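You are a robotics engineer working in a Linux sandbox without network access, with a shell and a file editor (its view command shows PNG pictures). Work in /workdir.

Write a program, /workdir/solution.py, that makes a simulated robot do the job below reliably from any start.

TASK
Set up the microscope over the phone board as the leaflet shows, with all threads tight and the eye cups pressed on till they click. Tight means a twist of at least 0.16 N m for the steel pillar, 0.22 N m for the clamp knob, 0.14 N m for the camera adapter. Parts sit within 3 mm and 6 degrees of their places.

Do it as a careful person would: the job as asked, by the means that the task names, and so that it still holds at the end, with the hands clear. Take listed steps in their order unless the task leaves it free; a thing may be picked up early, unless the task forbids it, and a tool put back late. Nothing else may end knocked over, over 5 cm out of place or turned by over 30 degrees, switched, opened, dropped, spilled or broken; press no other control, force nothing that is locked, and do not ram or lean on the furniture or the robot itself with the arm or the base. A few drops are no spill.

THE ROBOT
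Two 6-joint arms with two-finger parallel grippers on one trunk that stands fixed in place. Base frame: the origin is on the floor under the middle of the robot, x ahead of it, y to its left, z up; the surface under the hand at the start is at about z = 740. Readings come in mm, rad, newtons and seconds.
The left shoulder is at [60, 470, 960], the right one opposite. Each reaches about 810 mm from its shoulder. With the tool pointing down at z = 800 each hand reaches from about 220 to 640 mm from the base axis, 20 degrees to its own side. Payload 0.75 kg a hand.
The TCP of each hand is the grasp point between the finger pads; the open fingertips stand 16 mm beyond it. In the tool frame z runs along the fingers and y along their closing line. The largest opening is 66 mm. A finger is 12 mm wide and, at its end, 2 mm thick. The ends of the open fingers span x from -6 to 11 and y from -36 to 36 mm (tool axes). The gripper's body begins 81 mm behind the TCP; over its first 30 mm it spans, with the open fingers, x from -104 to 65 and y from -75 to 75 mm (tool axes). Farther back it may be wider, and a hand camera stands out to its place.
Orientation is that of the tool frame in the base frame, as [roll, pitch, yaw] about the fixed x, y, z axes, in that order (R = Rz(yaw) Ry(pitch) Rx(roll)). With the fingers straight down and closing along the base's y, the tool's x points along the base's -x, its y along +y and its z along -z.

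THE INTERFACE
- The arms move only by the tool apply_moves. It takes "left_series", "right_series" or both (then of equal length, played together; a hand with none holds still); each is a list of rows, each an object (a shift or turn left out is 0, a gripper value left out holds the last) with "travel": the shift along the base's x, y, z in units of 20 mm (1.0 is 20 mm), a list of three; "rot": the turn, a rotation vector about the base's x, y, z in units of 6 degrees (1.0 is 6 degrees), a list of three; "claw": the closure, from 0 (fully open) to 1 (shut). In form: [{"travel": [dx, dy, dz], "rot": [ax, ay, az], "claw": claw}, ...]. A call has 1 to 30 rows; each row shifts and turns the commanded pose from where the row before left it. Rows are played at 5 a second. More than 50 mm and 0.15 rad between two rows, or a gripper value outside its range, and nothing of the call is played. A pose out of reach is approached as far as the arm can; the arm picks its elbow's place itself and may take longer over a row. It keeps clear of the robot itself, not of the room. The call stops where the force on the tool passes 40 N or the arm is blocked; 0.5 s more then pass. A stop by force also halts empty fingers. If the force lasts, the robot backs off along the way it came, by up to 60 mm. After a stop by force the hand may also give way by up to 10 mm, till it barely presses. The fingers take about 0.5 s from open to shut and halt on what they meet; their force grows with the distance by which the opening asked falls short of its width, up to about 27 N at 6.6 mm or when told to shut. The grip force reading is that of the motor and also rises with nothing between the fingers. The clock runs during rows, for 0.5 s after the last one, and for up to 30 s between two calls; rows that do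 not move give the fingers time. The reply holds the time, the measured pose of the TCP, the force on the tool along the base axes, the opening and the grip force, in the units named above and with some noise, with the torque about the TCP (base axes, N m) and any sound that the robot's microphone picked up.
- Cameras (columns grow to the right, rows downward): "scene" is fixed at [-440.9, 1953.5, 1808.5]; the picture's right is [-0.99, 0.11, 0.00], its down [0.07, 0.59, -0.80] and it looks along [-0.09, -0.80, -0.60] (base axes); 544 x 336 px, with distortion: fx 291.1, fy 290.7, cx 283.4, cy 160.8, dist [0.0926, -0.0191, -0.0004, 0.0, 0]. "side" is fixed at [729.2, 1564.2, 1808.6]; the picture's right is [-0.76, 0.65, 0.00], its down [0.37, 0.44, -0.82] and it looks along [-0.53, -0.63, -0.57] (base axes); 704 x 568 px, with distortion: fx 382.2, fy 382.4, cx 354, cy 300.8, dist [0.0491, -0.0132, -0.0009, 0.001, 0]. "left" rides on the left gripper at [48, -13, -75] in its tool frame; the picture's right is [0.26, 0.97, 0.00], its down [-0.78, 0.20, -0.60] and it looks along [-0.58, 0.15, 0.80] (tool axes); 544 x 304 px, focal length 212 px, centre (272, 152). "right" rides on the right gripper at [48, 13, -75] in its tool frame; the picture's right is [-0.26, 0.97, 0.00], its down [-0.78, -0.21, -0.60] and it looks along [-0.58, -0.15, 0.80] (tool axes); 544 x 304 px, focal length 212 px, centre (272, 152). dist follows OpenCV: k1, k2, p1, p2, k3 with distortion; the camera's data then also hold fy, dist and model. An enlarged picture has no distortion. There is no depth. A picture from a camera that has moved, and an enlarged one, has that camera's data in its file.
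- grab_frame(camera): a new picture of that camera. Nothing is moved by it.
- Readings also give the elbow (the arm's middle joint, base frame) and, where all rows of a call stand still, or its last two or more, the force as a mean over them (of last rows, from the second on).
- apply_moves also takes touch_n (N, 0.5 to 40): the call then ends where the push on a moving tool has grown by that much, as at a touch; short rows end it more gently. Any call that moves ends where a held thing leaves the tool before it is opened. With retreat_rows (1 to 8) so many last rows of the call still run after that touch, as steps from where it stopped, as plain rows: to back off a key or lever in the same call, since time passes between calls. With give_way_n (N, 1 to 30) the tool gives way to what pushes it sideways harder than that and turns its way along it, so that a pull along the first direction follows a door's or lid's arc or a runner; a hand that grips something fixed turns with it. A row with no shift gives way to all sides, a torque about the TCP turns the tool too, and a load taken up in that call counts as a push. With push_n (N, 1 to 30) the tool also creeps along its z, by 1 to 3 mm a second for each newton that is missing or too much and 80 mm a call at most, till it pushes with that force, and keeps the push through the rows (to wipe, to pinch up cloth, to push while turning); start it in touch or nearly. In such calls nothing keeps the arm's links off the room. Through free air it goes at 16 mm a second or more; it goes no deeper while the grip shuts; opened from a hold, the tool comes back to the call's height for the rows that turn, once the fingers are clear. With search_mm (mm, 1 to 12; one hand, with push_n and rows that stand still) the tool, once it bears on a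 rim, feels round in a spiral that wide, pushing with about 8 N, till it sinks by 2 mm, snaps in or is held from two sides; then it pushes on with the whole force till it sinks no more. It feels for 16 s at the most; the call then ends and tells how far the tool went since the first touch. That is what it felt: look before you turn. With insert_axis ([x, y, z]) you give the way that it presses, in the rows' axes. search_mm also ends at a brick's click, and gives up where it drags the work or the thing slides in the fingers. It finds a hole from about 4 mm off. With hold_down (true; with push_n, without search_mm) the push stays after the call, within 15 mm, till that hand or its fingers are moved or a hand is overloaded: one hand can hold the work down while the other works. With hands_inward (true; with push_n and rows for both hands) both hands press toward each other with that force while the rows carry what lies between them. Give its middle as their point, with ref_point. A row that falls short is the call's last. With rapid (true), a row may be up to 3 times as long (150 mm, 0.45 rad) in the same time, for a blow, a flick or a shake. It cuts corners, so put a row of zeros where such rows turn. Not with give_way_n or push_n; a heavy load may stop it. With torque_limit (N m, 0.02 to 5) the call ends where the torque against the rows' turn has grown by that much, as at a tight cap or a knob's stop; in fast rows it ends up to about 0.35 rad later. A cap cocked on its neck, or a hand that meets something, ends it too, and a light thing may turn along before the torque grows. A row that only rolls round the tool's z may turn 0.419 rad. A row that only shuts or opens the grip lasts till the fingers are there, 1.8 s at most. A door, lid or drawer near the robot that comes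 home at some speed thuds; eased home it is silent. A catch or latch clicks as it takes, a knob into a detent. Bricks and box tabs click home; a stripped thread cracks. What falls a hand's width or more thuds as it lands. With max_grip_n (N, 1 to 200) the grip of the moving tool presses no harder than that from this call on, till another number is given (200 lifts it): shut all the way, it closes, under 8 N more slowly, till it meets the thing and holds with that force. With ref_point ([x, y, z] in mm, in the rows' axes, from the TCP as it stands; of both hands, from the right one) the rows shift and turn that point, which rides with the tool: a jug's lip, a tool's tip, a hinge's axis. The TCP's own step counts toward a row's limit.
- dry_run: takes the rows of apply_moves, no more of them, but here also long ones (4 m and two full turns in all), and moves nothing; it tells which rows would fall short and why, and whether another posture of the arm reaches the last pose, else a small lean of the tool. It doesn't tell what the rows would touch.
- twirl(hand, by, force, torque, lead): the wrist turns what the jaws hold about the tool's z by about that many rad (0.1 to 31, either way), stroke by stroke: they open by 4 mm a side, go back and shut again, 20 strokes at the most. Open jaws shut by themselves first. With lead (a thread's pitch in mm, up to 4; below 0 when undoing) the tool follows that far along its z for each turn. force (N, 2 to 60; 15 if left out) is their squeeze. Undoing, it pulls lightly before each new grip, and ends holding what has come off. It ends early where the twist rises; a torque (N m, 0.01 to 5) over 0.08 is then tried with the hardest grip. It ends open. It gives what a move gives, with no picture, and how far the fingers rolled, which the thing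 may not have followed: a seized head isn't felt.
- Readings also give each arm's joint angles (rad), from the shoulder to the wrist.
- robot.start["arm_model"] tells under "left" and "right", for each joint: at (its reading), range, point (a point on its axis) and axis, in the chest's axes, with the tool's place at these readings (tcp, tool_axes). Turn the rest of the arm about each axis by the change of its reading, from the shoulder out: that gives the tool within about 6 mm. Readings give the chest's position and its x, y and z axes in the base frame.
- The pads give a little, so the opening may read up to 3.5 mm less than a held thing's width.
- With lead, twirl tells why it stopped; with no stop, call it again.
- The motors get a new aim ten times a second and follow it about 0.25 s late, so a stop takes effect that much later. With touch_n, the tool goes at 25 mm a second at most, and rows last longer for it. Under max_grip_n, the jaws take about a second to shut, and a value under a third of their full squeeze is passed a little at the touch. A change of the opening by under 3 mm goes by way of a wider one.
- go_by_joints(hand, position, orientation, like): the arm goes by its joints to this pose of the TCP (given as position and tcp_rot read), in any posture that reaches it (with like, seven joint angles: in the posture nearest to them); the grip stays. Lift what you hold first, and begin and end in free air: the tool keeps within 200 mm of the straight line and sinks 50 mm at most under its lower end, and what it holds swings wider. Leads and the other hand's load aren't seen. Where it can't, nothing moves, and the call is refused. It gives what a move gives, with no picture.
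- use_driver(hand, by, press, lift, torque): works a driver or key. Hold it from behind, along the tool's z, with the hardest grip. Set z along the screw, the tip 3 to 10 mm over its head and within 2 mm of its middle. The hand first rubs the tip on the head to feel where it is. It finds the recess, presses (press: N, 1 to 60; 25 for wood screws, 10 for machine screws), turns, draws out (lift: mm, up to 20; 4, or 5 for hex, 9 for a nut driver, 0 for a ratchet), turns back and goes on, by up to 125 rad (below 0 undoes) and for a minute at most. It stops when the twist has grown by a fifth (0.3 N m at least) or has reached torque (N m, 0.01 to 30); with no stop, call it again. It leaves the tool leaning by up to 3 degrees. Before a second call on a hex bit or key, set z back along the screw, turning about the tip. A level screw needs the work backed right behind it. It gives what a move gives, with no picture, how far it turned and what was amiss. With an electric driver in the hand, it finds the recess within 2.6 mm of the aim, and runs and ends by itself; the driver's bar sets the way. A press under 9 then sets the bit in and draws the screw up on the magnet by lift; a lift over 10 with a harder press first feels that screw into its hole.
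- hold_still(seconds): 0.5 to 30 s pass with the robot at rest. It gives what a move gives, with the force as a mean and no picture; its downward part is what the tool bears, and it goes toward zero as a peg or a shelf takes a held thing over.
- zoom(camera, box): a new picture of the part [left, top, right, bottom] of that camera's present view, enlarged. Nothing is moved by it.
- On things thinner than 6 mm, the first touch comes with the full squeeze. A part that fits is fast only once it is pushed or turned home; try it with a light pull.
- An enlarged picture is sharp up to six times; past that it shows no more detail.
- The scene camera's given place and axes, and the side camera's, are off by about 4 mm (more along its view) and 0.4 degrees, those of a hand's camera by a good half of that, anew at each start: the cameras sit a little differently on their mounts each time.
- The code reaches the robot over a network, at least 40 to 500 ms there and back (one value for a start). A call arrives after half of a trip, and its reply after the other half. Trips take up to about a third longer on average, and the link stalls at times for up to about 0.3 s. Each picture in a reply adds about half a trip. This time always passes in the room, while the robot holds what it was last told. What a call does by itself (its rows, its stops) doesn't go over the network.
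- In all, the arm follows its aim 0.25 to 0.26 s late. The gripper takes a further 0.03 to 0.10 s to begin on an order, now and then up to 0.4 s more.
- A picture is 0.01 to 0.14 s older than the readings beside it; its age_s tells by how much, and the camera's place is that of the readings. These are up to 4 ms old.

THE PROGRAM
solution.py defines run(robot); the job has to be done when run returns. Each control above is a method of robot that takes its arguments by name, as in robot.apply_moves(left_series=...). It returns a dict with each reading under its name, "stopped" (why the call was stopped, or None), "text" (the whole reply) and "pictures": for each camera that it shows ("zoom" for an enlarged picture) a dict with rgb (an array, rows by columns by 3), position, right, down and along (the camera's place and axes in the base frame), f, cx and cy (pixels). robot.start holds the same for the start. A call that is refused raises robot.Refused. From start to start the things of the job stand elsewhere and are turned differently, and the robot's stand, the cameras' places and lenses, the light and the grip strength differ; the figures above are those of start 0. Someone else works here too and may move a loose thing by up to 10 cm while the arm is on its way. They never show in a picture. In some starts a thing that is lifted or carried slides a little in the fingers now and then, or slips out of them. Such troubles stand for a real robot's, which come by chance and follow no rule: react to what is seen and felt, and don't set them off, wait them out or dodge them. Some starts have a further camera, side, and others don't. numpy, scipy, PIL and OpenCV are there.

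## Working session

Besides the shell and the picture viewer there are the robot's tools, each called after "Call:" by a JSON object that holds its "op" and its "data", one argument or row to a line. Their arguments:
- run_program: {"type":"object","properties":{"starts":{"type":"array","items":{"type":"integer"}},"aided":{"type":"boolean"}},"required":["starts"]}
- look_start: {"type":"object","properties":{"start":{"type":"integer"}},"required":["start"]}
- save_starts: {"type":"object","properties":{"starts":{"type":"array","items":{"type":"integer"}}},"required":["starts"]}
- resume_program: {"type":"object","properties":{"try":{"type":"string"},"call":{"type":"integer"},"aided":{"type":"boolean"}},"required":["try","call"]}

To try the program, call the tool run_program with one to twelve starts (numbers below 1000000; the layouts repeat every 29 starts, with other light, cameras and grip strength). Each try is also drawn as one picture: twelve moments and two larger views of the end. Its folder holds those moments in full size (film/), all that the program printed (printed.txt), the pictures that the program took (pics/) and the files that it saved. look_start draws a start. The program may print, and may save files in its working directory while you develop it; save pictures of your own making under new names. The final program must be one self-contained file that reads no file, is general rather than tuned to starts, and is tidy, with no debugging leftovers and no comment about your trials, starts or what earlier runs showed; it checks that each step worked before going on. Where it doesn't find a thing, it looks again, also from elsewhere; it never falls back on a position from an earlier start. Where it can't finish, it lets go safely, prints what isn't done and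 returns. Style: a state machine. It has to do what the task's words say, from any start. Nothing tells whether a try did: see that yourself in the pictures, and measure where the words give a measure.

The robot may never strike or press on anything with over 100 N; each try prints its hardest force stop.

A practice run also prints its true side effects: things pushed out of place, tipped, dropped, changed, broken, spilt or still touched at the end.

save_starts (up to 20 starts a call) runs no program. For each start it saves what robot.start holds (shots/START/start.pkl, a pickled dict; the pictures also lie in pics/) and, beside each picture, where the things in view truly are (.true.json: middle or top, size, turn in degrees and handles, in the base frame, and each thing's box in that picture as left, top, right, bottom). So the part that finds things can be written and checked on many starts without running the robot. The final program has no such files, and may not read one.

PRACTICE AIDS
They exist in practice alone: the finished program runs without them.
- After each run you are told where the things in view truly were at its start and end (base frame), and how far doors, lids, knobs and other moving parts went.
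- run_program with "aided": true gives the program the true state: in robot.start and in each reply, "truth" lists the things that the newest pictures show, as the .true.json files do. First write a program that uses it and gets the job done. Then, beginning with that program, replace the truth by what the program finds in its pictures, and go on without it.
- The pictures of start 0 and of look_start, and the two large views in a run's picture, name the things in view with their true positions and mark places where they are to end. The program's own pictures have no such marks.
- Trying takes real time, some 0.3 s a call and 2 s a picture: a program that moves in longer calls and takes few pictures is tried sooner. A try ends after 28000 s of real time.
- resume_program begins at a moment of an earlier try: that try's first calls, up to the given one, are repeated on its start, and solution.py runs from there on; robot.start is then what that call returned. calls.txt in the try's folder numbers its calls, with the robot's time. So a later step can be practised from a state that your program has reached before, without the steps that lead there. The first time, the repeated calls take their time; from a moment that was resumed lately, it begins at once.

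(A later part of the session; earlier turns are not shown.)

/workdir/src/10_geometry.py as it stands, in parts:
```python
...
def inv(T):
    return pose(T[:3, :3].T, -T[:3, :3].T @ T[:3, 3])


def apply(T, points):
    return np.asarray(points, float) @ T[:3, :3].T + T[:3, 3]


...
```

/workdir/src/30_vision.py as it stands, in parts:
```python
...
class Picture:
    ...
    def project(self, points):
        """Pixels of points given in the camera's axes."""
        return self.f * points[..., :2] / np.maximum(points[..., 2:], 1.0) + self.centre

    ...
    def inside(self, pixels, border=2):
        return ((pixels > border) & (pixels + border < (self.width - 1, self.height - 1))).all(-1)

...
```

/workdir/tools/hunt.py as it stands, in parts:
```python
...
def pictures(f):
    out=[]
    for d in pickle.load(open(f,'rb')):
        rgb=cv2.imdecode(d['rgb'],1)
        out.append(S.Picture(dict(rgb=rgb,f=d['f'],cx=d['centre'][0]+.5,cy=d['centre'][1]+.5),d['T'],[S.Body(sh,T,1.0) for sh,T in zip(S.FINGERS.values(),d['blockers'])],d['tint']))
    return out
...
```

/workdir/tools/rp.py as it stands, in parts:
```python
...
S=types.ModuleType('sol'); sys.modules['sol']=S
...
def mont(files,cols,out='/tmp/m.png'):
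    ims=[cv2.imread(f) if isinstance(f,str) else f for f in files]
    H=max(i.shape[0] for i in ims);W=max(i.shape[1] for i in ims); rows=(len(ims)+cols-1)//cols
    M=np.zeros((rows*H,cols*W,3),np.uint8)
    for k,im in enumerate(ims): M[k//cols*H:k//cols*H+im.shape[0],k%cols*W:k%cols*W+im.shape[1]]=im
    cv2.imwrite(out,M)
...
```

```bash
cd /workdir && cat src/60_survey.py; cat tools/hunt.py; cat tools/rp.py
```

```text
# --------------------------------------------------------------------------
# Finding things on the table
# --------------------------------------------------------------------------

def resting(name, lies, turns):
    """The ways a thing may stand, with its middle over the origin."""
    poses = [turn_z(a * DEG) @ T for T in lies for a in turns]
    return np.array([shift(*-apply(T, SHAPES[name].middle)[:2], 0) @ T for T in poses])


@functools.lru_cache(None)
def toppled(name):
    """The likeliest ways in which a part that has fallen over comes to rest."""
    shape, wobbles = SHAPES[name], 0.1 * unit(np.random.default_rng(0).normal(size=(30, 3)))
    middle = shape.patches[:, :3].mean(0)
    hull = ConvexHull(np.vstack([shape.skin[:, :3], shape.edges[:, :3]]) - middle)
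    lies, scale = [], (0, 0, 1.5) if name in ROUND else 1
    for *down, depth in hull.equations[np.argsort(-hull.equations[:, 3])]:
        steady = (unit(down + wobbles) @ hull.points[hull.vertices].T).max(1).min() > -depth - 0.1
        if steady and all(norm((T[2, :3] + down) * scale) > 0.45 for T in [EYE] + lies):
            R = Rotation.align_vectors([-UP], [down])[0].as_matrix()
            lies.append(pose(R, (-depth - R[2] @ middle) * UP))
    inverted = [T for T in lies if T[2, 2] < -0.95 and name not in REVERSIBLE]
    return [T for T in lies if T[2, 2] > -0.95][:7 * (shape.high[2] > 10)] + inverted[:1]


HALF, FULL = range(0, 180, 12), range(0, 360, 12)
QUARTERS = [turn_z(k * np.pi / 2) for k in range(4)]
LYING = [shift(0, 0, 5.2) @ turn_x(side * 87 * DEG) for side in (1, -1)]
RESTS = {name: resting(name, *ways) for name, ways in {
    **{name: ([EYE], [0]) for name in SHAPES},
    "stage mat": ([EYE], HALF), "board rest": ([EYE], HALF), "lamp holder": ([EYE], HALF),
    "phone board": ([shift(0, 0, 12)], FULL), "spot lamp": (LYING, FULL),
    "focus arm": ([EYE], FULL), "microscope head": ([EYE], FULL), "leaflet": ([EYE], range(-21, 22, 3)),
}.items()}
LOPSIDED, REVERSIBLE = ("phone board", "spot lamp", "focus arm", "microscope head"), ("red collar", "brass washer")
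ROUND = [name for name, poses in RESTS.items() if len(poses) == 1 and name != "base"]


def table_grid(step, low=(150, -760), high=(880, 520)):
    x, y = np.meshgrid(np.arange(low[0], high[0], step), np.arange(low[1], high[1], step), indexing="ij")
    return np.stack([x, y, np.full(x.shape, TABLE)], -1)


def ground(cells, things):
    """The cells of the table, raised onto the low, flat things that stand on them."""
    levels, heights = cells[..., None, :] + np.arange(1, 30, 2)[:, None] * UP, 0
    for thing in things:
        if thing.name in ("base", "stage mat", "board rest", "lamp holder"):
            near = np.linalg.norm(cells - thing.middle, axis=-1) < thing.shape.size + 30
            rises = np.zeros(near.shape)
            rises[near] = 2 * (thing.shape.distance(apply(inv(thing.T), levels[near])) < 0).sum(-1)
            heights = heights + rises
    return cells + np.multiply.outer(heights, UP)


def within(reach, point):
    """A test for cells that lie near a point."""
    return lambda cells: np.linalg.norm(cells[..., :2] - point[:2], axis=-1) < reach


def nearer_than(x):
    return lambda cells: cells[..., 0] < x


def lying(T):
    return abs(T[2, 2]) < 0.95


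def looseness(thing, across, spin, free=False):
    """An unknown for a thing that rests on the table, turning about its middle; a `free` one may lean."""
    lean = 5.0 if free or (lying(thing.T) and thing.name != "leaflet") else 0.6
    spin = 0.01 if thing.name in ROUND and not lying(thing.T) else spin
    return Unknown(pose(p=thing.middle), spread(across, 0.7 + lean / 2, lean, spin), [thing])


class Search:
    """Explains the colours in some pictures by things that stand on the table."""

    STEP, VIEWS = 6, 2

    def __init__(self, pictures, known, low=None, cells=None):
        self.pictures, self.known, self.refuted = pictures, [], []
        self.cells = table_grid(self.STEP) if cells is None else cells
        views, bare = self.votes()
        self.seen, self.bare = views > 0, bare > 0
        self.low = self.table_edges() if low is None else low
        self.busy = cv2.dilate((bare < 0.55 * views).astype(np.uint8), np.ones((5, 5))) > 0
        for picture in pictures:
            rays, eye = picture.rays(2), picture.T[:3, 3]
            ground = eye + rays * ((TABLE - eye[2]) / np.minimum(rays[..., 2:], -1e-3))
            picture.odds[:, 1:-1, 1:-1] *= (ground[..., :2] > self.low).all(-1) & (ground[..., 0] < 1100)
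        for thing in known:
            self.explain(thing)

    def votes(self):
        """For each cell, how many pictures show it, and how many show it as bare table."""
        views, bare = np.zeros((2,) + self.cells.shape[:2])
        for picture in self.pictures:
            local = apply(inv(picture.T), self.cells)
            pixels = picture.project(local)
            table = picture.sample(picture.odds[-1], pixels / 2 + 0.75)[..., 0]
            seen = picture.inside(pixels) & (local[..., 2] > 20) & (table != 0)
            if picture.depth is not None:
                seen &= local[..., 2] < picture.sample(picture.depth, pixels / 2 + 0.75)[..., 0] + 12
            views, bare = views + seen, bare + seen * (table > 0)
        return views, bare

    def table_edges(self):
        """The x and the y from which on the cells are mostly bare."""
        lines = self.cells[:, 0, 0], self.cells[0, :, 1]
        shares = [self.bare.sum(k) / (self.seen.sum(k) + 3) for k in (1, 0)]
        firsts = [np.argmax(np.convolve(share > 0.5, np.ones(5), "valid") > 4.5) for share in shares]
        return np.array([line[first] for line, first in zip(lines, firsts)])

    def strange(self):
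        """The cells that are neither bare nor explained."""
        views, bare = self.votes()
        return cv2.morphologyEx(((views > 0) & (bare == 0)).astype(np.uint8), cv2.MORPH_OPEN, np.ones((3, 3)))

    def blocks(self):
        """The wall beside the table, and low blocks over whatever else lies on it."""
        found = [block((-200, self.low[1] - 200, 0), (1200, self.low[1] + 3, 1600))]
        for x, y, wide, high, area in cv2.connectedComponentsWithStats(self.strange())[2][1:]:
            if area * self.STEP ** 2 > 2500 and area > 0.4 * wide * high:
                found.append(block(self.cells[y, x], self.cells[y + high - 1, x + wide - 1] + 45 * UP))
        return found

    def explain(self, thing):
        """Takes the thing's pixels out of the evidence for others."""
        self.known.append(thing)
        self.bare |= self.seen & (thing.shape.distance(apply(inv(thing.T), self.cells + 6 * UP)) < 8)
        for picture in self.pictures:
            eye = apply(inv(thing.T), picture.T[:3, 3])
            rays = picture.rays(2) @ thing.T[:3, :3]
            covered = thing.shape.hides(eye, eye + 1500 * rays.reshape(-1, 3), 1.5).reshape(rays.shape[:2])
            picture.odds[:, 1:-1, 1:-1] *= ~covered

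    def score(self, name, poses):
        total, middles = np.zeros(len(poses)), poses[:, :3, :3] @ SHAPES[name].middle + poses[:, :3, 3]
        for picture in self.pictures:
            local = apply(inv(picture.T), middles)
            border = -picture.f * SHAPES[name].size / np.maximum(local[:, 2:], 20)
            near = np.flatnonzero((local[:, 2] > 20) & picture.inside(picture.project(local), border))
            for part in np.array_split(near, len(near) // 2000 + 1):
                total[part] += picture.likeness(SHAPES[name], poses[part])
        return total

    def openness(self, radius):
        """For each cell, the share of bare table in a ring round it."""
        steps = np.arange(-15, 16) * self.STEP
        ring = (abs(np.hypot(steps, steps[:, None]) - radius - 10) < 8).astype(np.float32)
        bare, seen = (cv2.filter2D(cells.astype(np.float32), -1, ring) for cells in (self.bare, self.seen))
        return np.clip(bare / (seen + 1), 0, 1)

    def candidates(self, name, rests, where, count):
        """The best places for one kind of thing."""
        usable = np.zeros(self.busy.shape, bool)
        every = int(SHAPES[name].size / 90 + 1.4)
        usable[::every, ::every] = True
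        for place in [place for kind, place in self.refuted if kind == name]:
            usable &= np.linalg.norm(self.cells[..., :2] - place, axis=-1) > 20
        usable &= self.cells[..., 0] > 600 if name == "leaflet" else self.seen if name in ROUND else self.busy
        usable &= where(self.cells) & (self.cells[..., :2] > self.low + 5).all(-1)
        alone = self.openness(min(SHAPES[name].size, 70))[usable] ** (3 * (name != "leaflet"))
        places, alone = self.cells[usable][alone > 0.02], alone[alone > 0.02]
        poses = np.repeat(rests[None], len(places), 0)
        poses[..., :3, 3] += places[:, None]
        scores = self.score(name, poses.reshape(-1, 4, 4)).reshape(poses.shape[:2]) * alone[:, None]
        found = []
        for _ in range(count):
            if not scores.size or scores.max() <= 0:
                break
            place = places[scores.max(1).argmax()]
            near = np.linalg.norm(places - place, axis=1) < max(25, 0.6 * SHAPES[name].size)
            for _ in range(1 + (name in LOPSIDED or lying(rests[0]))):
                i, j = np.unravel_index((scores * near[:, None]).argmax(), scores.shape)
                found.append((name, self.polish(name, poses[i, j]), place[:2]))
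                scores[np.ix_(near, rests[:, :3, 1:3].reshape(-1, 6) @ poses[i, j, :3, 1:3].ravel() > 1.5)] = 0
            scores[near] = 0
        return found

    def polish(self, name, T, free=False):
        """A pose nearby that suits the colours better; a `free` one may rise and lean too."""
        rng, middle = np.random.default_rng(0), pose(p=apply(T, SHAPES[name].middle))
        jolt = np.array([3.5, 3.5, 3.5 * free, 0.17 * free, 0.17 * free, 0.08 * (name not in ROUND or lying(T))])
        for size in (1.0, 0.8, 0.5, 0.3) if free else (1.0, 0.4):
            steps = rng.normal(size=(150 if free else 60, 6)) * size * jolt
            poses = np.concatenate([[T], middle @ nudges(steps) @ inv(middle) @ T])
            T = poses[self.score(name, poses).argmax()]
        return T

    def confirm(self, name, T, free=False):
        """Fits the edges; returns the thing and the share of its edges that are there."""
        thing = Thing(name, T)
        evidence = np.array([picture.likeness(thing.shape, T[None])[0] for picture in self.pictures])
        pictures = [self.pictures[k] for k in np.argsort(-evidence)[:self.VIEWS]
                    if evidence[k] >= min(0.1 * evidence.max(), evidence.max())]
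        for picture in set(self.pictures) - set(pictures):
            picture.forget()
        unknowns = [looseness(thing, max(3.0, thing.shape.size / 25), 5.0, free)]
        unknowns += [Unknown(p.T, spread(0.7, 0.7, 0.15, 0.15), [p]) for p in pictures[1:]]
        fit = Fit(pictures, [thing], unknowns, self.known)
        fit.run(2)
        note("confirm", name, thing.T[:3, 3], fit.share(thing), fit=fit)  # DEV
        for unknown in unknowns[1:]:
            unknown.place(unknown.start)
        return thing, fit.share(thing)

    def find(self, names, least):
        """Those of the named things of whose edges the pictures show the `least` share; big ones first."""
        missing, found = list(names), []
        for size in (150, 60, 0, 0, 0, 0, 0):
            kinds = [name for name in dict.fromkeys(missing) if SHAPES[name].size > size]
            options = [option for name in kinds
                       for option in self.candidates(name, RESTS[name], nearer_than(800), 2 + missing.count(name))]
            checked = {}
            while options:
                weights = [self.score(name, T[None])[0] * checked.get(id(T), (None, 0.9))[1] ** 2
                           for name, T, _ in options]
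                name, T, place = options[int(np.argmax(weights))]
                if max(weights) < 40:
                    break
                if id(T) not in checked:
                    checked[id(T)] = self.confirm(name, T)
                    if checked[id(T)][1] > least:
                        continue
                thing, share = checked[id(T)]
                if share > least and not any(self.overlap(thing, other) for other in self.known):
                    note("found", name, thing.T[:3, 3], max(weights), share)  # DEV
                    for each in [thing] + [Thing("board rest", thing.T @ shift(0, 0, -12))] * (name == "phone board"):
                        found.append(each)
                        self.explain(each)
                    missing.remove(name)
                options = [o for o in options if o[0] in missing and o[1] is not T]
                self.refuted.append((name, place))
        return found

    @staticmethod
    def overlap(thing, other):
        inner = apply(inv(other.T) @ thing.T, thing.shape.patches[:, :3] - thing.shape.patches[:, 3:6])
        return (other.shape.distance(inner) < 0).mean() > 0.15


class Hunt(Search):
    """Looks for one part, which may have fallen on any side, and onto or against the known things."""

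    VIEWS = 3

    def __init__(self, pictures, known, low):
        for picture in pictures:
            if picture.depth is None:
                picture.expect(known)
        super().__init__(pictures, known, low, cv2.blur(ground(table_grid(self.STEP), known), (3, 3)))

    def explain(self, thing):
        self.known.append(thing)

    def suspects(self, name, where, count, tries, hints=()):
        """The likeliest pose of the part at each of about so many places, after so many tries there,
        as a thing with the share of its edges that show; the best first. The hinted poses are tried first."""
        shape, lies = SHAPES[name], [EYE] * (name == "phone board") + toppled(name)
        groups = [RESTS[name]] + [resting(name, [T], FULL if lying(T) or name not in ROUND else [0]) for T in lies]
        poses = [T for rests in groups for _, T, _ in self.candidates(name, rests, where, count)]
        options = [(T, False) for T in poses] + [(self.polish(name, T, True), True) for T in poses]
        options.sort(key=lambda option: -self.score(name, option[0][None])[0] * (1 - 0.1 * option[1]))
        options[:0] = [(T, False) for T in hints] + [(T, True) for hint in hints for T in self.tumbled(name, hint)]
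        flips = [pose(p=shape.middle) @ turn(np.pi) @ pose(p=-shape.middle) for turn in (turn_x, turn_y, turn_z)]
        flips, found = flips[:3 if name in LOPSIDED else name not in REVERSIBLE], []
        flips = flips[:2] + QUARTERS[1:] if name == "spot lamp" else flips
        while options and len(found) <= count:
            middles = np.array([apply(T, shape.middle) for T, _ in options])
            here = np.linalg.norm(middles - middles[0], axis=1) < 15 + 0.6 * shape.size
            fits = [self.weigh(name, *option) for option in list(itertools.compress(options, here))[:tries]]
            _, best, _, free = max(fits, key=lambda fit: fit[0])
            fits += [self.weigh(name, best.T @ flip, free) for flip in flips]
            found.append(max(fits, key=lambda fit: fit[0]))
            options = list(itertools.compress(options, ~here))
        return [fit[1:3] for fit in sorted(found, key=lambda fit: -fit[0]) if fit[0] > 0]

    def tumbled(self, name, T):
        """The few poses near this one, turned any way, that suit the colours and the edges best."""
        rng, shape, poses = np.random.default_rng(0), SHAPES[name], np.tile(EYE, (3000, 1, 1))
        poses[:, :3, :3] = Rotation.from_quat(rng.normal(size=(3000, 4))).as_matrix()
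        poses[:, :3, 3] = (apply(T, shape.middle) - poses[:, :3, :3] @ shape.middle
                           + shape.size / 12 * rng.normal(size=(3000, 3)))
        scores = self.score(name, poses)
        poses = poses[scores >= 0.6 * scores.max()][:1000]
        edginess = [sum(picture.edginess(Body(shape, T)) for picture in self.pictures) for T in poses]
        return poses[np.argsort(edginess)[-5:]]

    def weigh(self, name, T, free):
        """Fits the edges; the result starts with its merit, which is nil for a pose that cannot be."""
        thing, share = self.confirm(name, T, free)
        possible = thing.bottom() > TABLE - 6 and not any(self.overlap(thing, other) for other in self.known)
        colour = max(self.score(name, thing.T[None])[0], 0)
        if name == "stage mat" and self.shows_rims(thing) != (thing.T[2, 2] > 0):
            colour /= 4
        note("suspect", free, thing.middle, thing.T[2, :3], colour, share, thing.bottom(), possible)  # DEV
        return possible * colour ** 0.5 * (share - 0.04 * free) ** 2, thing, share, free

    def shows_rims(self, mat):
        """Whether the mat's upper face has the low rims, which are all that tells it from the other face."""
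        T = mat.T if mat.T[2, 2] > 0 else mat.T @ shift(0, 0, 8) @ turn_x(np.pi)
        rims = Thing("mat rims", T)
        fit = Fit(self.pictures, [rims], [Unknown(T, spread(0.8, 0.5, 0.5, 0.8), [rims])], self.known)
        fit.run(1)
        note("rims", fit.share(rims))  # DEV
        return fit.share(rims) > 0.14
"""hunt.py RUN CALL: stage 1 on a saved seek survey"""
from rp import *
import time
def pictures(f):
    out=[]
    for d in pickle.load(open(f,'rb')):
        rgb=cv2.imdecode(d['rgb'],1)
        out.append(S.Picture(dict(rgb=rgb,f=d['f'],cx=d['centre'][0]+.5,cy=d['centre'][1]+.5),d['T'],[S.Body(sh,T,1.0) for sh,T in zip(S.FINGERS.values(),d['blockers'])],d['tint']))
    return out
if __name__=='__main__':
  for run,call in eval(sys.argv[1]):
    d='/workdir/runs/'+run.replace('_','_start')
    c=min(int(f.split('_')[-2]) for f in glob.glob(d+'/state_*_seek.pkl') if int(f.split('_')[-2])>=call)
    job=at(run,c); f=sorted(f for f in glob.glob(d+'/survey*.pkl') if int(f[-8:-4])>c)[int(sys.argv[2]) if len(sys.argv)>2 else 0]
    thing=job.leg.thing; last=thing.middle; P=pictures(f); t=time.time()
    C=calls(run.replace('_','_start')); tr=[(x['centre'],x['yaw'],x['tilt']) for k in range(c,int(f[-8:-4])+1) if isinstance(C[k][2],dict) for x in C[k][2].get('truth',[]) if x['name']==thing.name]
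    print(run,c,thing.name,last,len(P),'truth',sorted(set(map(str,tr))))
    h=S.Hunt(P,[x for x in job.scene.things if x is not thing],job.edges); t1=time.time()
    R=h.suspects(thing.name,lambda cells: np.linalg.norm(cells[...,:2]-last[:2],axis=-1)<int(sys.argv[3]) if len(sys.argv)>3 else np.linalg.norm(cells[...,:2]-last[:2],axis=-1)<220,3,4)
    print('time %.1f %.1f'%(t1-t,time.time()-t1))
    for x,s in R[:6]: print('   ',x.middle,x.T[2,:3],'%.2f'%s,'%.0f'%h.score(thing.name,x.T[None])[0])
"""offline replay: from rp import *; job=at('028_start9',392); job.advance() ..."""
import glob,pickle,sys,types,hashlib,re,os
import numpy as np,cv2
from PIL import Image
np.set_printoptions(precision=2,suppress=True,linewidth=170)
S=types.ModuleType('sol'); sys.modules['sol']=S
for f in sorted(glob.glob('/workdir/src/*.py'))+['/workdir/tools/harness.py','/workdir/tools/xlib.py']:
    exec(compile(open(f).read(),f,'exec'),S.__dict__)
def calls(run):
    out=[]
    with open(f'/workdir/runs/{run}/calls.pkl','rb') as f:
        while True:
            try: out.append(pickle.load(f))
            except EOFError: return out
def first(run): return int(re.match(r'\[(\d+)',open(f'/workdir/runs/{run}/notes.txt').readline()).group(1))
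def index(run):
    p=f'/workdir/runs/{run}/md5.pkl'
    if not os.path.exists(p):
        pickle.dump({hashlib.md5(np.ascontiguousarray(np.array(Image.open(f).convert('RGB')))).hexdigest():f for f in glob.glob(f'/workdir/runs/{run}/pics/*.png')},open(p,'wb'))
    return pickle.load(open(p,'rb'))
class End(BaseException): pass
class Fake:
    class Refused(Exception): pass
    def __init__(self,run,at):
        self.C,self.k0,self.ix=calls(run),first(run),index(run); self.k=at-self.k0; self.start=self.reply(0)
    def reply(self,k):
        r=self.C[k][2]
        if isinstance(r,str): raise self.Refused(r)
        r=dict(r); r['pictures']={n:{**p,'rgb':np.array(Image.open(self.ix[p['rgb']]).convert('RGB'))} for n,p in r['pictures'].items() if p['rgb'] in self.ix}
        return r
    def __getattr__(self,name):
        def call(**kw):
            self.k+=1
            if self.k>=len(self.C) or self.C[self.k][0]!=name: raise End(f'call {self.k+self.k0}: {name}')
            return self.reply(self.k)
        return call
def at(run,call,quiet=False):
    run=run.replace('_','_start') if 'start' not in run else run
    os.makedirs('/tmp/rp',exist_ok=True); os.system('rm -rf /tmp/rp/*'); S.Dev.dir='/tmp/rp/'; S.Dev.shots=0; S.Dev.quiet=quiet; os.chdir('/tmp/rp')
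    S.Logged._log=lambda self,n,kw,r: isinstance(r,dict) and (setattr(self,'truth',r.get('truth',self.truth)))
    fake=Fake(run,call); robot=S.Logged(fake)
    if call==0: return S.Job(robot)
    f=sorted(glob.glob(f'/workdir/runs/{run}/state_{call:04d}_*.pkl'),key=os.path.getmtime)[-1]
    return S.restore(open(f,'rb').read())
def notes(x=None):
    for l in open('/tmp/rp/notes.txt'):
        if not (x and re.search(x,l)) and 'head pan' not in l: print(re.sub(r' +',' ',l.rstrip())[:220])
def steps(job,n=1):
    try:
        for _ in range(n): job.advance()
    except End as e: print('END',e)
def mont(files,cols,out='/tmp/m.png'):
    ims=[cv2.imread(f) if isinstance(f,str) else f for f in files]
    H=max(i.shape[0] for i in ims);W=max(i.shape[1] for i in ims); rows=(len(ims)+cols-1)//cols
    M=np.zeros((rows*H,cols*W,3),np.uint8)
    for k,im in enumerate(ims): M[k//cols*H:k//cols*H+im.shape[0],k%cols*W:k%cols*W+im.shape[1]]=im
    cv2.imwrite(out,M)
def show(cols,*ns): mont(['/tmp/rp/f%03d.jpg'%n for n in ns],cols)
```

```bash
cd /workdir && grep -E "confirm phone board" runs/047_start33/notes.txt | head -30 | cut -c1-140; cat > /tmp/a.py <<'EOF'
from hunt import *
P=pictures('/workdir/runs/047_start33/survey0104.pkl')
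ims=[]
for k,p in enumerate(P):
    l=S.apply(S.inv(p.T),np.array([[339,138,754.]])); px=p.project(l)[0]
    if l[0,2]>0 and p.inside(px[None])[0]:
        print(k,px,l[0,2],p.rgb.shape)
        im=cv2.copyMakeBorder(p.rgb[...,::-1].astype(np.uint8),100,100,100,100,0); x,y=(px+100).astype(int)
        ims.append(cv2.resize(im[y-100:y+100,x-100:x+100],None,fx=2,fy=2))
mont(ims,3)
EOF
tools/py /tmp/a.py
```

```text
[104 180s cpu40] f039 confirm phone board [682.45 455.59 751.51] 0.42
[104 180s cpu40] f040 confirm phone board [672.57 455.61 751.47] 0.44
[104 180s cpu40] f041 confirm phone board [609.71 455.58 751.38] 0.49
[104 180s cpu40] f042 confirm phone board [609.68 455.81 751.13] 0.55
[104 180s cpu40] f043 confirm phone board [588.49 470.1  751.84] 0.11
[104 180s cpu41] f044 confirm phone board [588.22 469.67 752.21] 0.13
[178 310s cpu46] f060 confirm phone board [658.91 457.18 747.56] 0.50
[178 310s cpu46] f061 confirm phone board [677.66 456.34 750.67] 0.33
[178 310s cpu46] f062 confirm phone board [673.15 455.35 752.23] 0.39
[178 310s cpu46] f063 confirm phone board [667.31 455.75 752.92] 0.42
[178 310s cpu47] f064 confirm phone board [668.21 457.19 748.67] 0.35
[178 310s cpu47] f065 confirm phone board [668.3  457.26 748.43] 0.35
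[178 310s cpu47] f066 confirm phone board [667.89 455.73 752.93] 0.42
[178 310s cpu47] f067 confirm phone board [616.91 454.34 752.01] 0.41
[178 310s cpu47] f068 confirm phone board [612.96 455.38 752.13] 0.46
[178 310s cpu47] f069 confirm phone board [612.37 457.19 748.64] 0.49
[178 310s cpu47] f070 confirm phone board [616.65 454.41 752.41] 0.41
[178 310s cpu47] f071 confirm phone board [617.07 454.95 756.71] 0.51
[178 310s cpu47] f072 confirm phone board [617.07 454.95 756.71] 0.51
[178 310s cpu47] f073 confirm phone board [613.1  455.43 752.  ] 0.46
[178 310s cpu47] f074 confirm phone board [694.85 460.27 735.  ] 0.44
[178 310s cpu47] f075 confirm phone board [699.49 462.31 736.44] 0.24
[178 310s cpu47] f076 confirm phone board [702.37 462.6  744.54] 0.23
[178 310s cpu47] f077 confirm phone board [695.85 460.59 739.11] 0.20
[178 310s cpu47] f078 confirm phone board [702.03 462.59 739.94] 0.15
[178 310s cpu47] f079 confirm phone board [702.18 462.79 739.98] 0.14
[178 310s cpu47] f080 confirm phone board [702.42 462.54 744.56] 0.24
[189 329s cpu49] f081 confirm phone board [617.48 451.52 756.51] 0.49
[189 329s cpu49] f082 confirm phone board [617.06 458.13 748.02] 0.46
[189 329s cpu49] f083 confirm phone board [617.46 457.26 749.77] 0.48
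1 [ 74.48 142.92] 361.94311507902137 (304, 544, 3)
```

```bash
cd /workdir && cat src/30_vision.py
```

```text
# --------------------------------------------------------------------------
# Pictures, and fitting shapes to their edges
# --------------------------------------------------------------------------

BINS = 8

# How the materials look beside the table top, on a log scale:
# (share, brightness, redness, blueness, and the spread of each).
TABLE_LOOK = [(0.85, 0, 0, 0, 0.15, 0.04, 0.035), (0.15, -0.45, 0.02, 0, 0.3, 0.05, 0.04)]
LOOKS = {
    BLACK: [(0.6, -0.8, 0.25, 0.1, 0.4, 0.07, 0.06), (0.4, -1.1, 0.1, 0.03, 0.3, 0.09, 0.06)],
    WHITE: [(0.65, 0.48, 0.27, 0.07, 0.17, 0.06, 0.06), (0.35, -0.1, 0.2, 0.06, 0.35, 0.08, 0.06)],
    METAL: [(0.4, -0.42, 0.04, 0.02, 0.22, 0.07, 0.05), (0.6, 0.05, 0.24, 0.1, 0.45, 0.08, 0.06)],
    RED: [(1.0, -0.7, 1.15, -0.03, 0.35, 0.3, 0.15)],
    YELLOW: [(1.0, 0.2, 0.27, -0.5, 0.35, 0.15, 0.22)],
    CYAN: [(1.0, 0.0, -0.52, 0.3, 0.25, 0.2, 0.09)],
    BLUE: [(1.0, -0.55, -0.3, 0.6, 0.35, 0.2, 0.2)],
    GREEN: [(0.7, -0.35, 0.1, -0.02, 0.25, 0.08, 0.07), (0.3, -0.2, 0.22, 0.02, 0.45, 0.1, 0.1)],
    GREY: [(1.0, -0.1, 0.25, 0.1, 0.3, 0.06, 0.05)],
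    MIRROR: [(0.35, -0.05, 0, 0, 0.15, 0.04, 0.035), (0.4, -0.35, 0.04, 0.02, 0.22, 0.06, 0.05),
             (0.25, 0.05, 0.2, 0.08, 0.45, 0.08, 0.06)],
}


def density(tones, look):
    return sum(row[0] / np.prod(row[4:]) * np.exp(-0.5 * (((tones - row[1:4]) / row[4:]) ** 2).sum(-1))
               for row in np.array(look, np.float32))


def directions(normals):
    return np.round(np.arctan2(normals[:, 1], normals[:, 0]) / np.pi * BINS).astype(int) % BINS


class Picture:
    """One picture with its lens. `T` is the camera's pose (x right, y down, z along), and
    `blockers` are the bodies that ride with the camera, given in its axes. `tint` is the
    table's redness and blueness in this camera."""

    def __init__(self, data, T, blockers=(), tint=None):
        self.rgb, self.T, self.blockers, self.tint = data["rgb"], T, list(blockers), tint
        self.f, self.centre = float(data["f"]), np.array([data["cx"], data["cy"]], float) - 0.5
        self.height, self.width = self.rgb.shape[:2]
        self._fields, self.depth, self.expected = {}, None, None

    def relief(self):
        """The picture's slopes along x and y, and the factor that gives them in units of its noise."""
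        image = self.rgb.astype(np.float32)
        grey = image.mean(2, keepdims=True)
        gx, gy = self.slopes(cv2.GaussianBlur(grey + 1.5 * cv2.GaussianBlur(image - grey, (0, 0), 0.7), (0, 0), 0.9))
        boost = 60 / (cv2.GaussianBlur(grey, (0, 0), 1.5) + 22)
        noise = max(0.35, float(np.percentile(np.sqrt((gx[::3, ::3] ** 2).mean(2)) * boost[::3, ::3], 45)))
        return gx, gy, boost / noise, noise

    def forget(self):
        """Frees the memory that the edges take."""
        self._fields = {}
        vars(self).pop("relief", None)

    def tones(self):
        """Brightness, redness and blueness on a log scale, at half size."""
        v = np.log(cv2.resize(self.rgb.astype(np.float32), None, fx=0.5, fy=0.5, interpolation=cv2.INTER_AREA) + 8)
        return np.stack([v.mean(-1), v[..., 0] - v[..., 1], v[..., 2] - v[..., 1]], -1)

    def clear(self):
        """Which half-size pixels the fingers leave free."""
        rays = self.rays(4)
        free = self.in_sight(self.T[:3, 3] + 500 * rays.reshape(-1, 3), [], None).reshape(rays.shape[:2])
        return cv2.resize(cv2.erode(free.astype(np.uint8), np.ones((3, 3))), self.tones.shape[1::-1]) > 0

    def table_tint(self):
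        """The commonest redness and blueness among the pixels that look down at the table."""
        tints = self.tones[self.clear & (self.rays(2)[..., 2] < -0.7)][::7, 1:]
        some = tints[::max(1, len(tints) // 200)]
        near = np.linalg.norm(some[:, None] - tints, axis=2) < 0.06
        colourful = np.minimum(np.linalg.norm(some, axis=1), 0.2) ** 2
        return np.median(tints[near[np.argmax(near.sum(1) * colourful)]], axis=0)

    def expect(self, bodies):
        """Notes for each half-size pixel the depth and the material of the known bodies there."""
        rays, eye = self.rays(2), self.T[:3, 3]
        nearest, expected = np.ones(rays.shape[:2]), np.full(rays.shape[:2], len(LOOKS))
        for body in bodies:
            back = inv(body.T)
            entries = body.shape.entries(apply(back, eye), apply(back, eye + 1500 * rays.reshape(-1, 3)))
            for solid, shares in zip(body.shape.solids, entries.reshape((-1,) + nearest.shape)):
                expected[shares < nearest], nearest = solid.colour, np.minimum(shares, nearest)
        self.depth, self.expected = np.pad(1500 * nearest * (rays @ self.T[:3, 2]), 1).astype(np.float32), expected

    def odds(self):
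        """For each material and, last, for the table or whatever else is expected there: the log odds
        at each half-size pixel against the background."""
        tones, tint = self.tones[self.clear], self.tint
        for reach in (0.12, 0.08, 0.06):
            table = tones[np.linalg.norm(tones[:, 1:] - tint, axis=1) < reach]
            table = table if len(table) > 300 else tones * (1, 0, 0) + np.r_[-LOOKS[WHITE][0][1], self.tint]
            tint = np.median(table[:, 1:], axis=0)
        tones = self.tones - np.r_[np.percentile(table[:, 0], 60), tint].astype(np.float32)
        materials = np.array([density(tones, look) for look in [LOOKS[k] for k in range(len(LOOKS))] + [TABLE_LOOK]])
        if self.expected is not None:
            near = [cv2.dilate(np.uint8(self.expected == k), np.ones((5, 5))) for k in range(len(LOOKS))]
            materials[-1] = np.maximum(materials[-1], (materials[:-1] * near).max(0))
        background = 0.7 * materials[-1] + 0.3 * materials[:-1].mean(0) + 0.05
        odds = np.minimum(np.log(0.12 + 0.88 * (materials + 0.02) / background), 2.2) * self.clear
        return np.pad(odds, ((0, 0), (1, 1), (1, 1))).astype(np.float32)

    def likeness(self, shape, poses):
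        """For each pose, the evidence from the colours that the shape is there (per pixel of
        a plain picture)."""
        odds, T = self.odds, (inv(self.T) @ poses).astype(np.float32)
        patches = shape.patches.astype(np.float32)
        x = T[:, :3, :3] @ patches[:, :3].T + T[:, :3, 3:]
        depth = np.maximum(x[:, 2], 20)
        area = np.maximum(-(T[:, :3, :3] @ patches[:, 3:6].T * x).sum(1), 0) * patches[:, 7] / depth ** 3
        u, v = (np.clip((self.f * x[:, k] / depth + self.centre[k] + 0.5) / 2 + 1, 0, odds.shape[2 - k] - 1).astype(int)
                for k in (0, 1))
        shown = (x[:, 2] > 20) & (self.depth is None or depth < self.depth[v, u] + 4)
        return (odds[patches[:, 6].astype(int), v, u] * area * shown).sum(1) * 200 ** 2

    @staticmethod
    def slopes(image):
        return (cv2.Sobel(image, cv2.CV_32F, 1, 0, scale=0.125), cv2.Sobel(image, cv2.CV_32F, 0, 1, scale=0.125))

    def project(self, points):
        """Pixels of points given in the camera's axes."""
        return self.f * points[..., :2] / np.maximum(points[..., 2:], 1.0) + self.centre

    def pixels(self, points):
        """Pixels of points given in the base frame."""
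        return self.project(apply(inv(self.T), points))

    def rays(self, step):
        """Lines of sight (base axes) through the middles of cells of so many pixels."""
        v, u = np.mgrid[:self.height // step, :self.width // step]
        flat = ((np.stack([u, v], -1) + 0.5) * step - 0.5 - self.centre) / self.f
        return unit(np.concatenate([flat, np.ones(u.shape + (1,))], -1)) @ self.T[:3, :3].T

    def inside(self, pixels, border=2):
        return ((pixels > border) & (pixels + border < (self.width - 1, self.height - 1))).all(-1)

    def sample(self, image, pixels):
        flat = pixels.reshape(len(pixels), -1, 2).astype(np.float32)
        out = cv2.remap(image, flat[..., 0], flat[..., 1], cv2.INTER_LINEAR, borderMode=cv2.BORDER_REPLICATE)
        return out.reshape(pixels.shape[:-1] + (-1,))

    def field(self, scale):
        """For each edge direction, how near each pixel of the shrunk picture is to such an edge."""
        if scale not in self._fields:
            tone = np.log(self.rgb.astype(np.float32) + 22) * 60
            small = cv2.resize(tone, None, fx=1 / scale, fy=1 / scale, interpolation=cv2.INTER_AREA)
            gx, gy = self.slopes(cv2.GaussianBlur(1.5 * small - 0.5 * small.mean(2, keepdims=True), (0, 0), 0.8))
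            xx, yy, xy = (gx * gx).mean(2), (gy * gy).mean(2), (gx * gy).mean(2)
            angle = 0.5 * np.arctan2(2 * xy, xx - yy)
            power = np.sqrt(xx + yy)
            v, u = np.mgrid[:len(small), :small.shape[1]].astype(np.float32)
            ridge = np.ones(power.shape, bool)
            for sign in (1, -1):
                ridge &= power >= cv2.remap(power, u + sign * np.cos(angle), v + sign * np.sin(angle),
                                            cv2.INTER_LINEAR, borderMode=cv2.BORDER_REPLICATE)
            strength = ridge * power ** 2 / (power ** 2 + (4 * self.relief[3]) ** 2)
            planes = []
            for k in range(BINS):
                plane = (strength * np.cos(angle - k * np.pi / BINS) ** 12).astype(np.float32)
                near = np.minimum(cv2.GaussianBlur(plane, (0, 0), 1.3) * 3.3, 1)
                planes.append(near - 0.6 * cv2.GaussianBlur(near, (0, 0), 5))
            self._fields[scale] = np.array(planes)
        return self._fields[scale]

    def crossings(self, pixels, normals, reach):
        """The edges met along each normal: their distances and how clear they are."""
        s = np.arange(-reach - 1, reach + 2, dtype=float)
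        tangents = normals[:, ::-1] * (1, -1)
        grid = (pixels[:, None, None] + s[:, None, None] * normals[:, None, None]
                + np.arange(-3, 4, 1.5)[:, None] * tangents[:, None, None])
        gx, gy = (self.sample(slope, grid).mean(2) for slope in self.relief[:2])
        nx, ny = normals[:, 0, None, None], normals[:, 1, None, None]
        across = np.sqrt(((gx * nx + gy * ny) ** 2).mean(2))
        along = ((gx * ny - gy * nx) ** 2).mean(2)[:, 1:-1]
        a, b, c = across[:, :-2], across[:, 1:-1], across[:, 2:]
        peak = (b >= a) & (b > c) & self.inside(grid[:, 1:-1, 2], 1)
        place = s[1:-1] + np.clip(0.5 * (c - a) / np.maximum(2 * b - a - c, 1e-6), -0.5, 0.5)
        power = b * self.sample(self.relief[2], grid[:, 1:-1, 2])[..., 0]
        clear = peak * power ** 3 / (power ** 3 + 2.6 ** 3) * (b ** 2 / (b ** 2 + 4 * along + 1e-9)) ** 2
        clear *= 0.6 + 0.4 * power / (power + 12)
        best = np.argsort(-clear, axis=1)[:, :5]
        return np.take_along_axis(place, best, 1), np.take_along_axis(clear, best, 1)

    def in_sight(self, points, bodies, own):
        """Which points (base frame) no body hides from the camera."""
        eye = self.T[:3, 3]
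        free = np.ones(len(points), bool)
        rays = unit(points - eye)
        for body in list(bodies) + [Body(b.shape, self.T @ b.T, b.margin) for b in self.blockers]:
            to = body.middle - eye
            near = free & (to @ to - np.maximum(rays @ to, 0) ** 2 < (body.shape.size + 3) ** 2)
            if near.any():
                back = inv(body.T)
                margin = 0.0 if body is own else body.margin
                free[near] = ~body.shape.hides(apply(back, eye), apply(back, points[near]), margin)
        return free

    def outline(self, body, bodies):
        """The body's visible edge points: camera-frame points, pixels, normals, weights."""
        T = inv(self.T) @ body.T
        p, t, w, out, index = body.shape.outline(inv(T)[:3, 3])
        x = apply(T, p)
        pixels = self.project(x)
        keep = (x[:, 2] > 15) & self.inside(pixels, 4)
        keep[keep] = self.in_sight(apply(body.T, p[keep]), bodies, body)
        x, pixels = x[keep], pixels[keep]
        along = self.project(x + t[keep] @ T[:3, :3].T) - pixels
        length = np.linalg.norm(along, axis=1)
        w = w[keep] * np.minimum(length * body.shape.step / 6, 1)
        return x, pixels, unit(along[:, ::-1] * (1, -1)), w, index[keep]

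    def edginess(self, body):
        """A rough measure of how much of the body's outline lies on edges."""
        _, pixels, normals, weights, _ = self.outline(body, [body])
        u, v = (pixels / 2).astype(int).T
        return self.field(2)[directions(normals), v, u] @ weights / (weights.sum() + 3)


class Body:
    """A shape at a pose."""

    def __init__(self, shape, T, margin=0.0):
        self.shape, self.T, self.margin = shape, T, margin

    @property
    def middle(self):
        return apply(self.T, self.shape.middle)

    def corners(self, margin=0.0):
        return apply(self.T, list(itertools.product(*zip(self.shape.low - margin, self.shape.high + margin))))


class Unknown:
    """A pose that a fit may change, with the bodies, cameras and other unknowns that ride on it."""

    def __init__(self, T, cov, riders):
        self.T, self.start, self.info = T, T, np.linalg.inv(cov)
        self.cov, self.riders, self.children = cov, riders, []

    def place(self, T):
        move, self.T = T @ np.linalg.inv(self.T), T
        for rider in self.riders + self.children:
            rider.T = move @ rider.T
        for child in self.children:
            child.start = move @ child.start

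    def carries(self, thing):
        return thing in self.riders


class Fit:
    """Moves the unknown poses till the bodies' edges lie on the pictures' edges."""

    def __init__(self, pictures, bodies, unknowns, others=()):
        self.pictures, self.bodies, self.unknowns = pictures, bodies, unknowns
        self.solids = list(bodies) + [b for b in others if not any(b is a for a in bodies)]
        self.support = {}

    def traces(self, only=None):
        """For each body in each picture: its edge points and how their pixels follow the unknowns."""
        for picture, body in itertools.product(self.pictures, self.bodies):
            signs = [u.carries(body) - u.carries(picture) for u in self.unknowns]
            if not any(signs) or (only is not None and not signs[only]):
                continue
            x, pixels, normals, weights, index = picture.outline(body, self.solids)
            if len(x) < 3:
                continue
            lens = np.zeros((len(x), 2, 3))
            lens[:, 0, 0] = lens[:, 1, 1] = picture.f / x[:, 2]
            lens[:, :, 2] = -picture.f * x[:, :2] / x[:, 2:] ** 2
            flow = np.zeros((len(x), 2, 6 * len(signs)))
            for k, (unknown, sign) in enumerate(zip(self.unknowns, signs)):
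                if sign:
                    T = inv(picture.T) @ unknown.T
                    rows = lens @ T[:3, :3]
                    local = apply(inv(T), x)[:, None]
                    flow[:, :, 6 * k:6 * k + 6] = sign * np.concatenate([rows, np.cross(local, rows)], 2)
            yield picture, body, pixels, normals, weights, flow, index

    def glance(self, k, rounds=10):
        """Brings a very unsure pose near by the colours alone."""
        unknown, rng = self.unknowns[k], np.random.default_rng(0)
        root, mean, scatter = np.linalg.cholesky(unknown.cov), np.zeros(6), 1.7 * np.eye(6)
        for _ in range(rounds):
            z = rng.multivariate_normal(mean, scatter, 1200)
            moves = unknown.T @ nudges(z @ root.T) @ inv(unknown.T)
            score = np.zeros(len(z))
            for picture, body in itertools.product(self.pictures, self.bodies):
                if unknown.carries(body) != unknown.carries(picture):
                    way = moves if unknown.carries(body) else np.linalg.inv(moves)
                    score += picture.likeness(body.shape, way @ body.T)
            best = z[np.argsort(0.002 * abs(score.max()) * (z ** 2).sum(1) - score)[:60]]
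            mean, scatter = best.mean(0), 1.5 * np.cov(best.T) + 1e-5 * np.eye(6)
        unknown.place(unknown.T @ nudge(root @ mean))
        unknown.cov = root @ (4 * scatter + 0.003 * np.eye(6)) @ root.T

    def search(self, k, keep=1):
        """Tries many poses within one unknown's spread and returns the best few that differ."""
        unknown, rng = self.unknowns[k], np.random.default_rng(0)
        traces = [(p, px, n, w, flow[:, :, 6 * k:6 * k + 6]) for p, _, px, n, w, flow, _ in self.traces(k)]
        if not traces:
            return [unknown.T]
        every = max(1, sum(len(t[1]) for t in traces) // 220)
        traces = [(p, px[::every], n[::every], w[::every], flow[::every]) for p, px, n, w, flow in traces]
        root = np.linalg.cholesky(unknown.cov)
        across = np.vstack([np.einsum("nk,nkj->nj", n, flow) for _, _, n, _, flow in traces]) @ root
        _, gain, axes = np.linalg.svd(across / np.sqrt(len(across)), full_matrices=False)
        if gain[0] < 0.8:
            return [unknown.T]

        def score(z, scale):
            total = -0.012 * np.maximum((z ** 2).sum(1) - 6, 0) * sum(t[3].sum() for t in traces) / 6
            delta = (z @ axes @ root.T).astype(np.float32)
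            for picture, pixels, normals, weights, flow in traces:
                field = picture.field(scale)
                moved = pixels[..., None].astype(np.float32) + flow.astype(np.float32) @ delta.T
                u, v = ((moved + 0.5) / scale).astype(int).transpose(1, 0, 2)
                there = (u >= 0) & (v >= 0) & (u < field.shape[2]) & (v < field.shape[1])
                total += weights @ (field[directions(normals)[:, None], v * there, u * there] * there)
            return total

        scale = next(s for s in (1, 2, 3, 4, 6) if s == 6 or np.prod(np.maximum(gain * 2.2 / s, 1)) < 2500)
        z = rng.normal(size=(3000, len(gain))) * np.where(gain > 0.7 * scale, 1.25, 0.3)
        z[0] = 0
        while True:
            for size in (1.2, 0.6):
                z = self.distinct(z, score(z, scale), gain / scale, 8)
                step = np.minimum(size * scale / gain, 0.7)
                z = np.vstack([z, np.repeat(z, 70, 0) + rng.normal(size=(70 * len(z), len(gain))) * step])
            if scale == 1:
                break
            scale //= 2
        z = self.distinct(z, score(z, 1), gain / 1.5, keep)
        return [unknown.T @ nudge(root @ axes.T @ row) for row in z]

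    @staticmethod
    def distinct(z, scores, gain, count):
        z, chosen = z[np.argsort(-scores)], []
        while len(z) and len(chosen) < count:
            chosen.append(z[0])
            z = z[np.linalg.norm((z - z[0]) * gain, axis=1) > 1.5]
        return np.array(chosen)

    def refine(self, widths=(3.0, 1.8, 1.1, 0.8)):
        """Gauss-Newton on softly chosen edges; returns the evidence for the result."""
        size = 6 * len(self.unknowns)
        prior = block_diag(*[u.info for u in self.unknowns])
        for width in widths:
            self.rows = []
            for picture, body, pixels, normals, weights, flow, index in self.traces():
                places, clear = picture.crossings(pixels, normals, int(2.5 * width + 2))
                self.rows.append((picture, body, np.einsum("nk,nkj->nj", normals, flow), places, clear, weights,
                                  pixels, normals, index))
            self.support = {}
            if not self.rows:
                return -np.inf
            J, places, clear, weights = (np.concatenate([r[k] for r in self.rows]) for k in (2, 3, 4, 5))
            away = np.concatenate([offset(u.start, u.T) for u in self.unknowns])
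            delta = np.zeros(size)
            for _ in range(5):
                gaps = places - (J @ delta)[:, None]
                match = clear * np.exp(-0.5 * (gaps / width) ** 2)
                found = match.sum(1)
                trust = weights * found / (found + 0.25) * 0.25 / width ** 2
                gap = (match * gaps).sum(1) / (found + 1e-9)
                seen = (J.T * trust) @ J
                delta += np.linalg.solve(seen + prior, J.T @ (trust * gap) - prior @ (away + delta))
            for k, unknown in enumerate(self.unknowns):
                unknown.place(unknown.T @ nudge(delta[6 * k:6 * k + 6]))
        self.cov, self.seen = np.linalg.inv(seen + prior), seen
        hit = np.minimum((clear * np.exp(-0.5 * (gaps / 1.2) ** 2)).max(1) / 0.7, 1)
        ends = np.cumsum([len(r[5]) for r in self.rows])
        for row, hits in zip(self.rows, np.split(hit, ends[:-1])):
            got, total = self.support.get(id(row[1]), (0.0, 0.0))
            self.support[id(row[1])] = (got + hits @ row[5], total + row[5].sum())
        away = away + delta
        self.surprise = float(np.sqrt(away @ prior @ away))
        return float((hit - 0.3) @ weights) - 0.5 * self.surprise ** 2

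    def run(self, tries=3):
        """Searches each unknown in turn, then refines all of them together."""
        for k, unknown in enumerate(self.unknowns):
            before, results = [u.T for u in self.unknowns], []
            for T in self.search(k, tries):
                for u, old in zip(self.unknowns, before):
                    u.place(old)
                unknown.place(T)
                alone = Fit(self.pictures, self.bodies, [unknown], self.solids)
                results.append((alone.refine((2.5, 1.2)), unknown.T))
            unknown.place(max(results, key=lambda r: r[0])[1])
        return self.refine((1.8, 1.1, 0.8))

    def share(self, *bodies):
        """The share of the bodies' expected edges that the pictures show."""
        got, total = np.sum([self.support.get(id(body), (0.0, 0.0)) for body in bodies], axis=0)
        return got / (total + 3)
```

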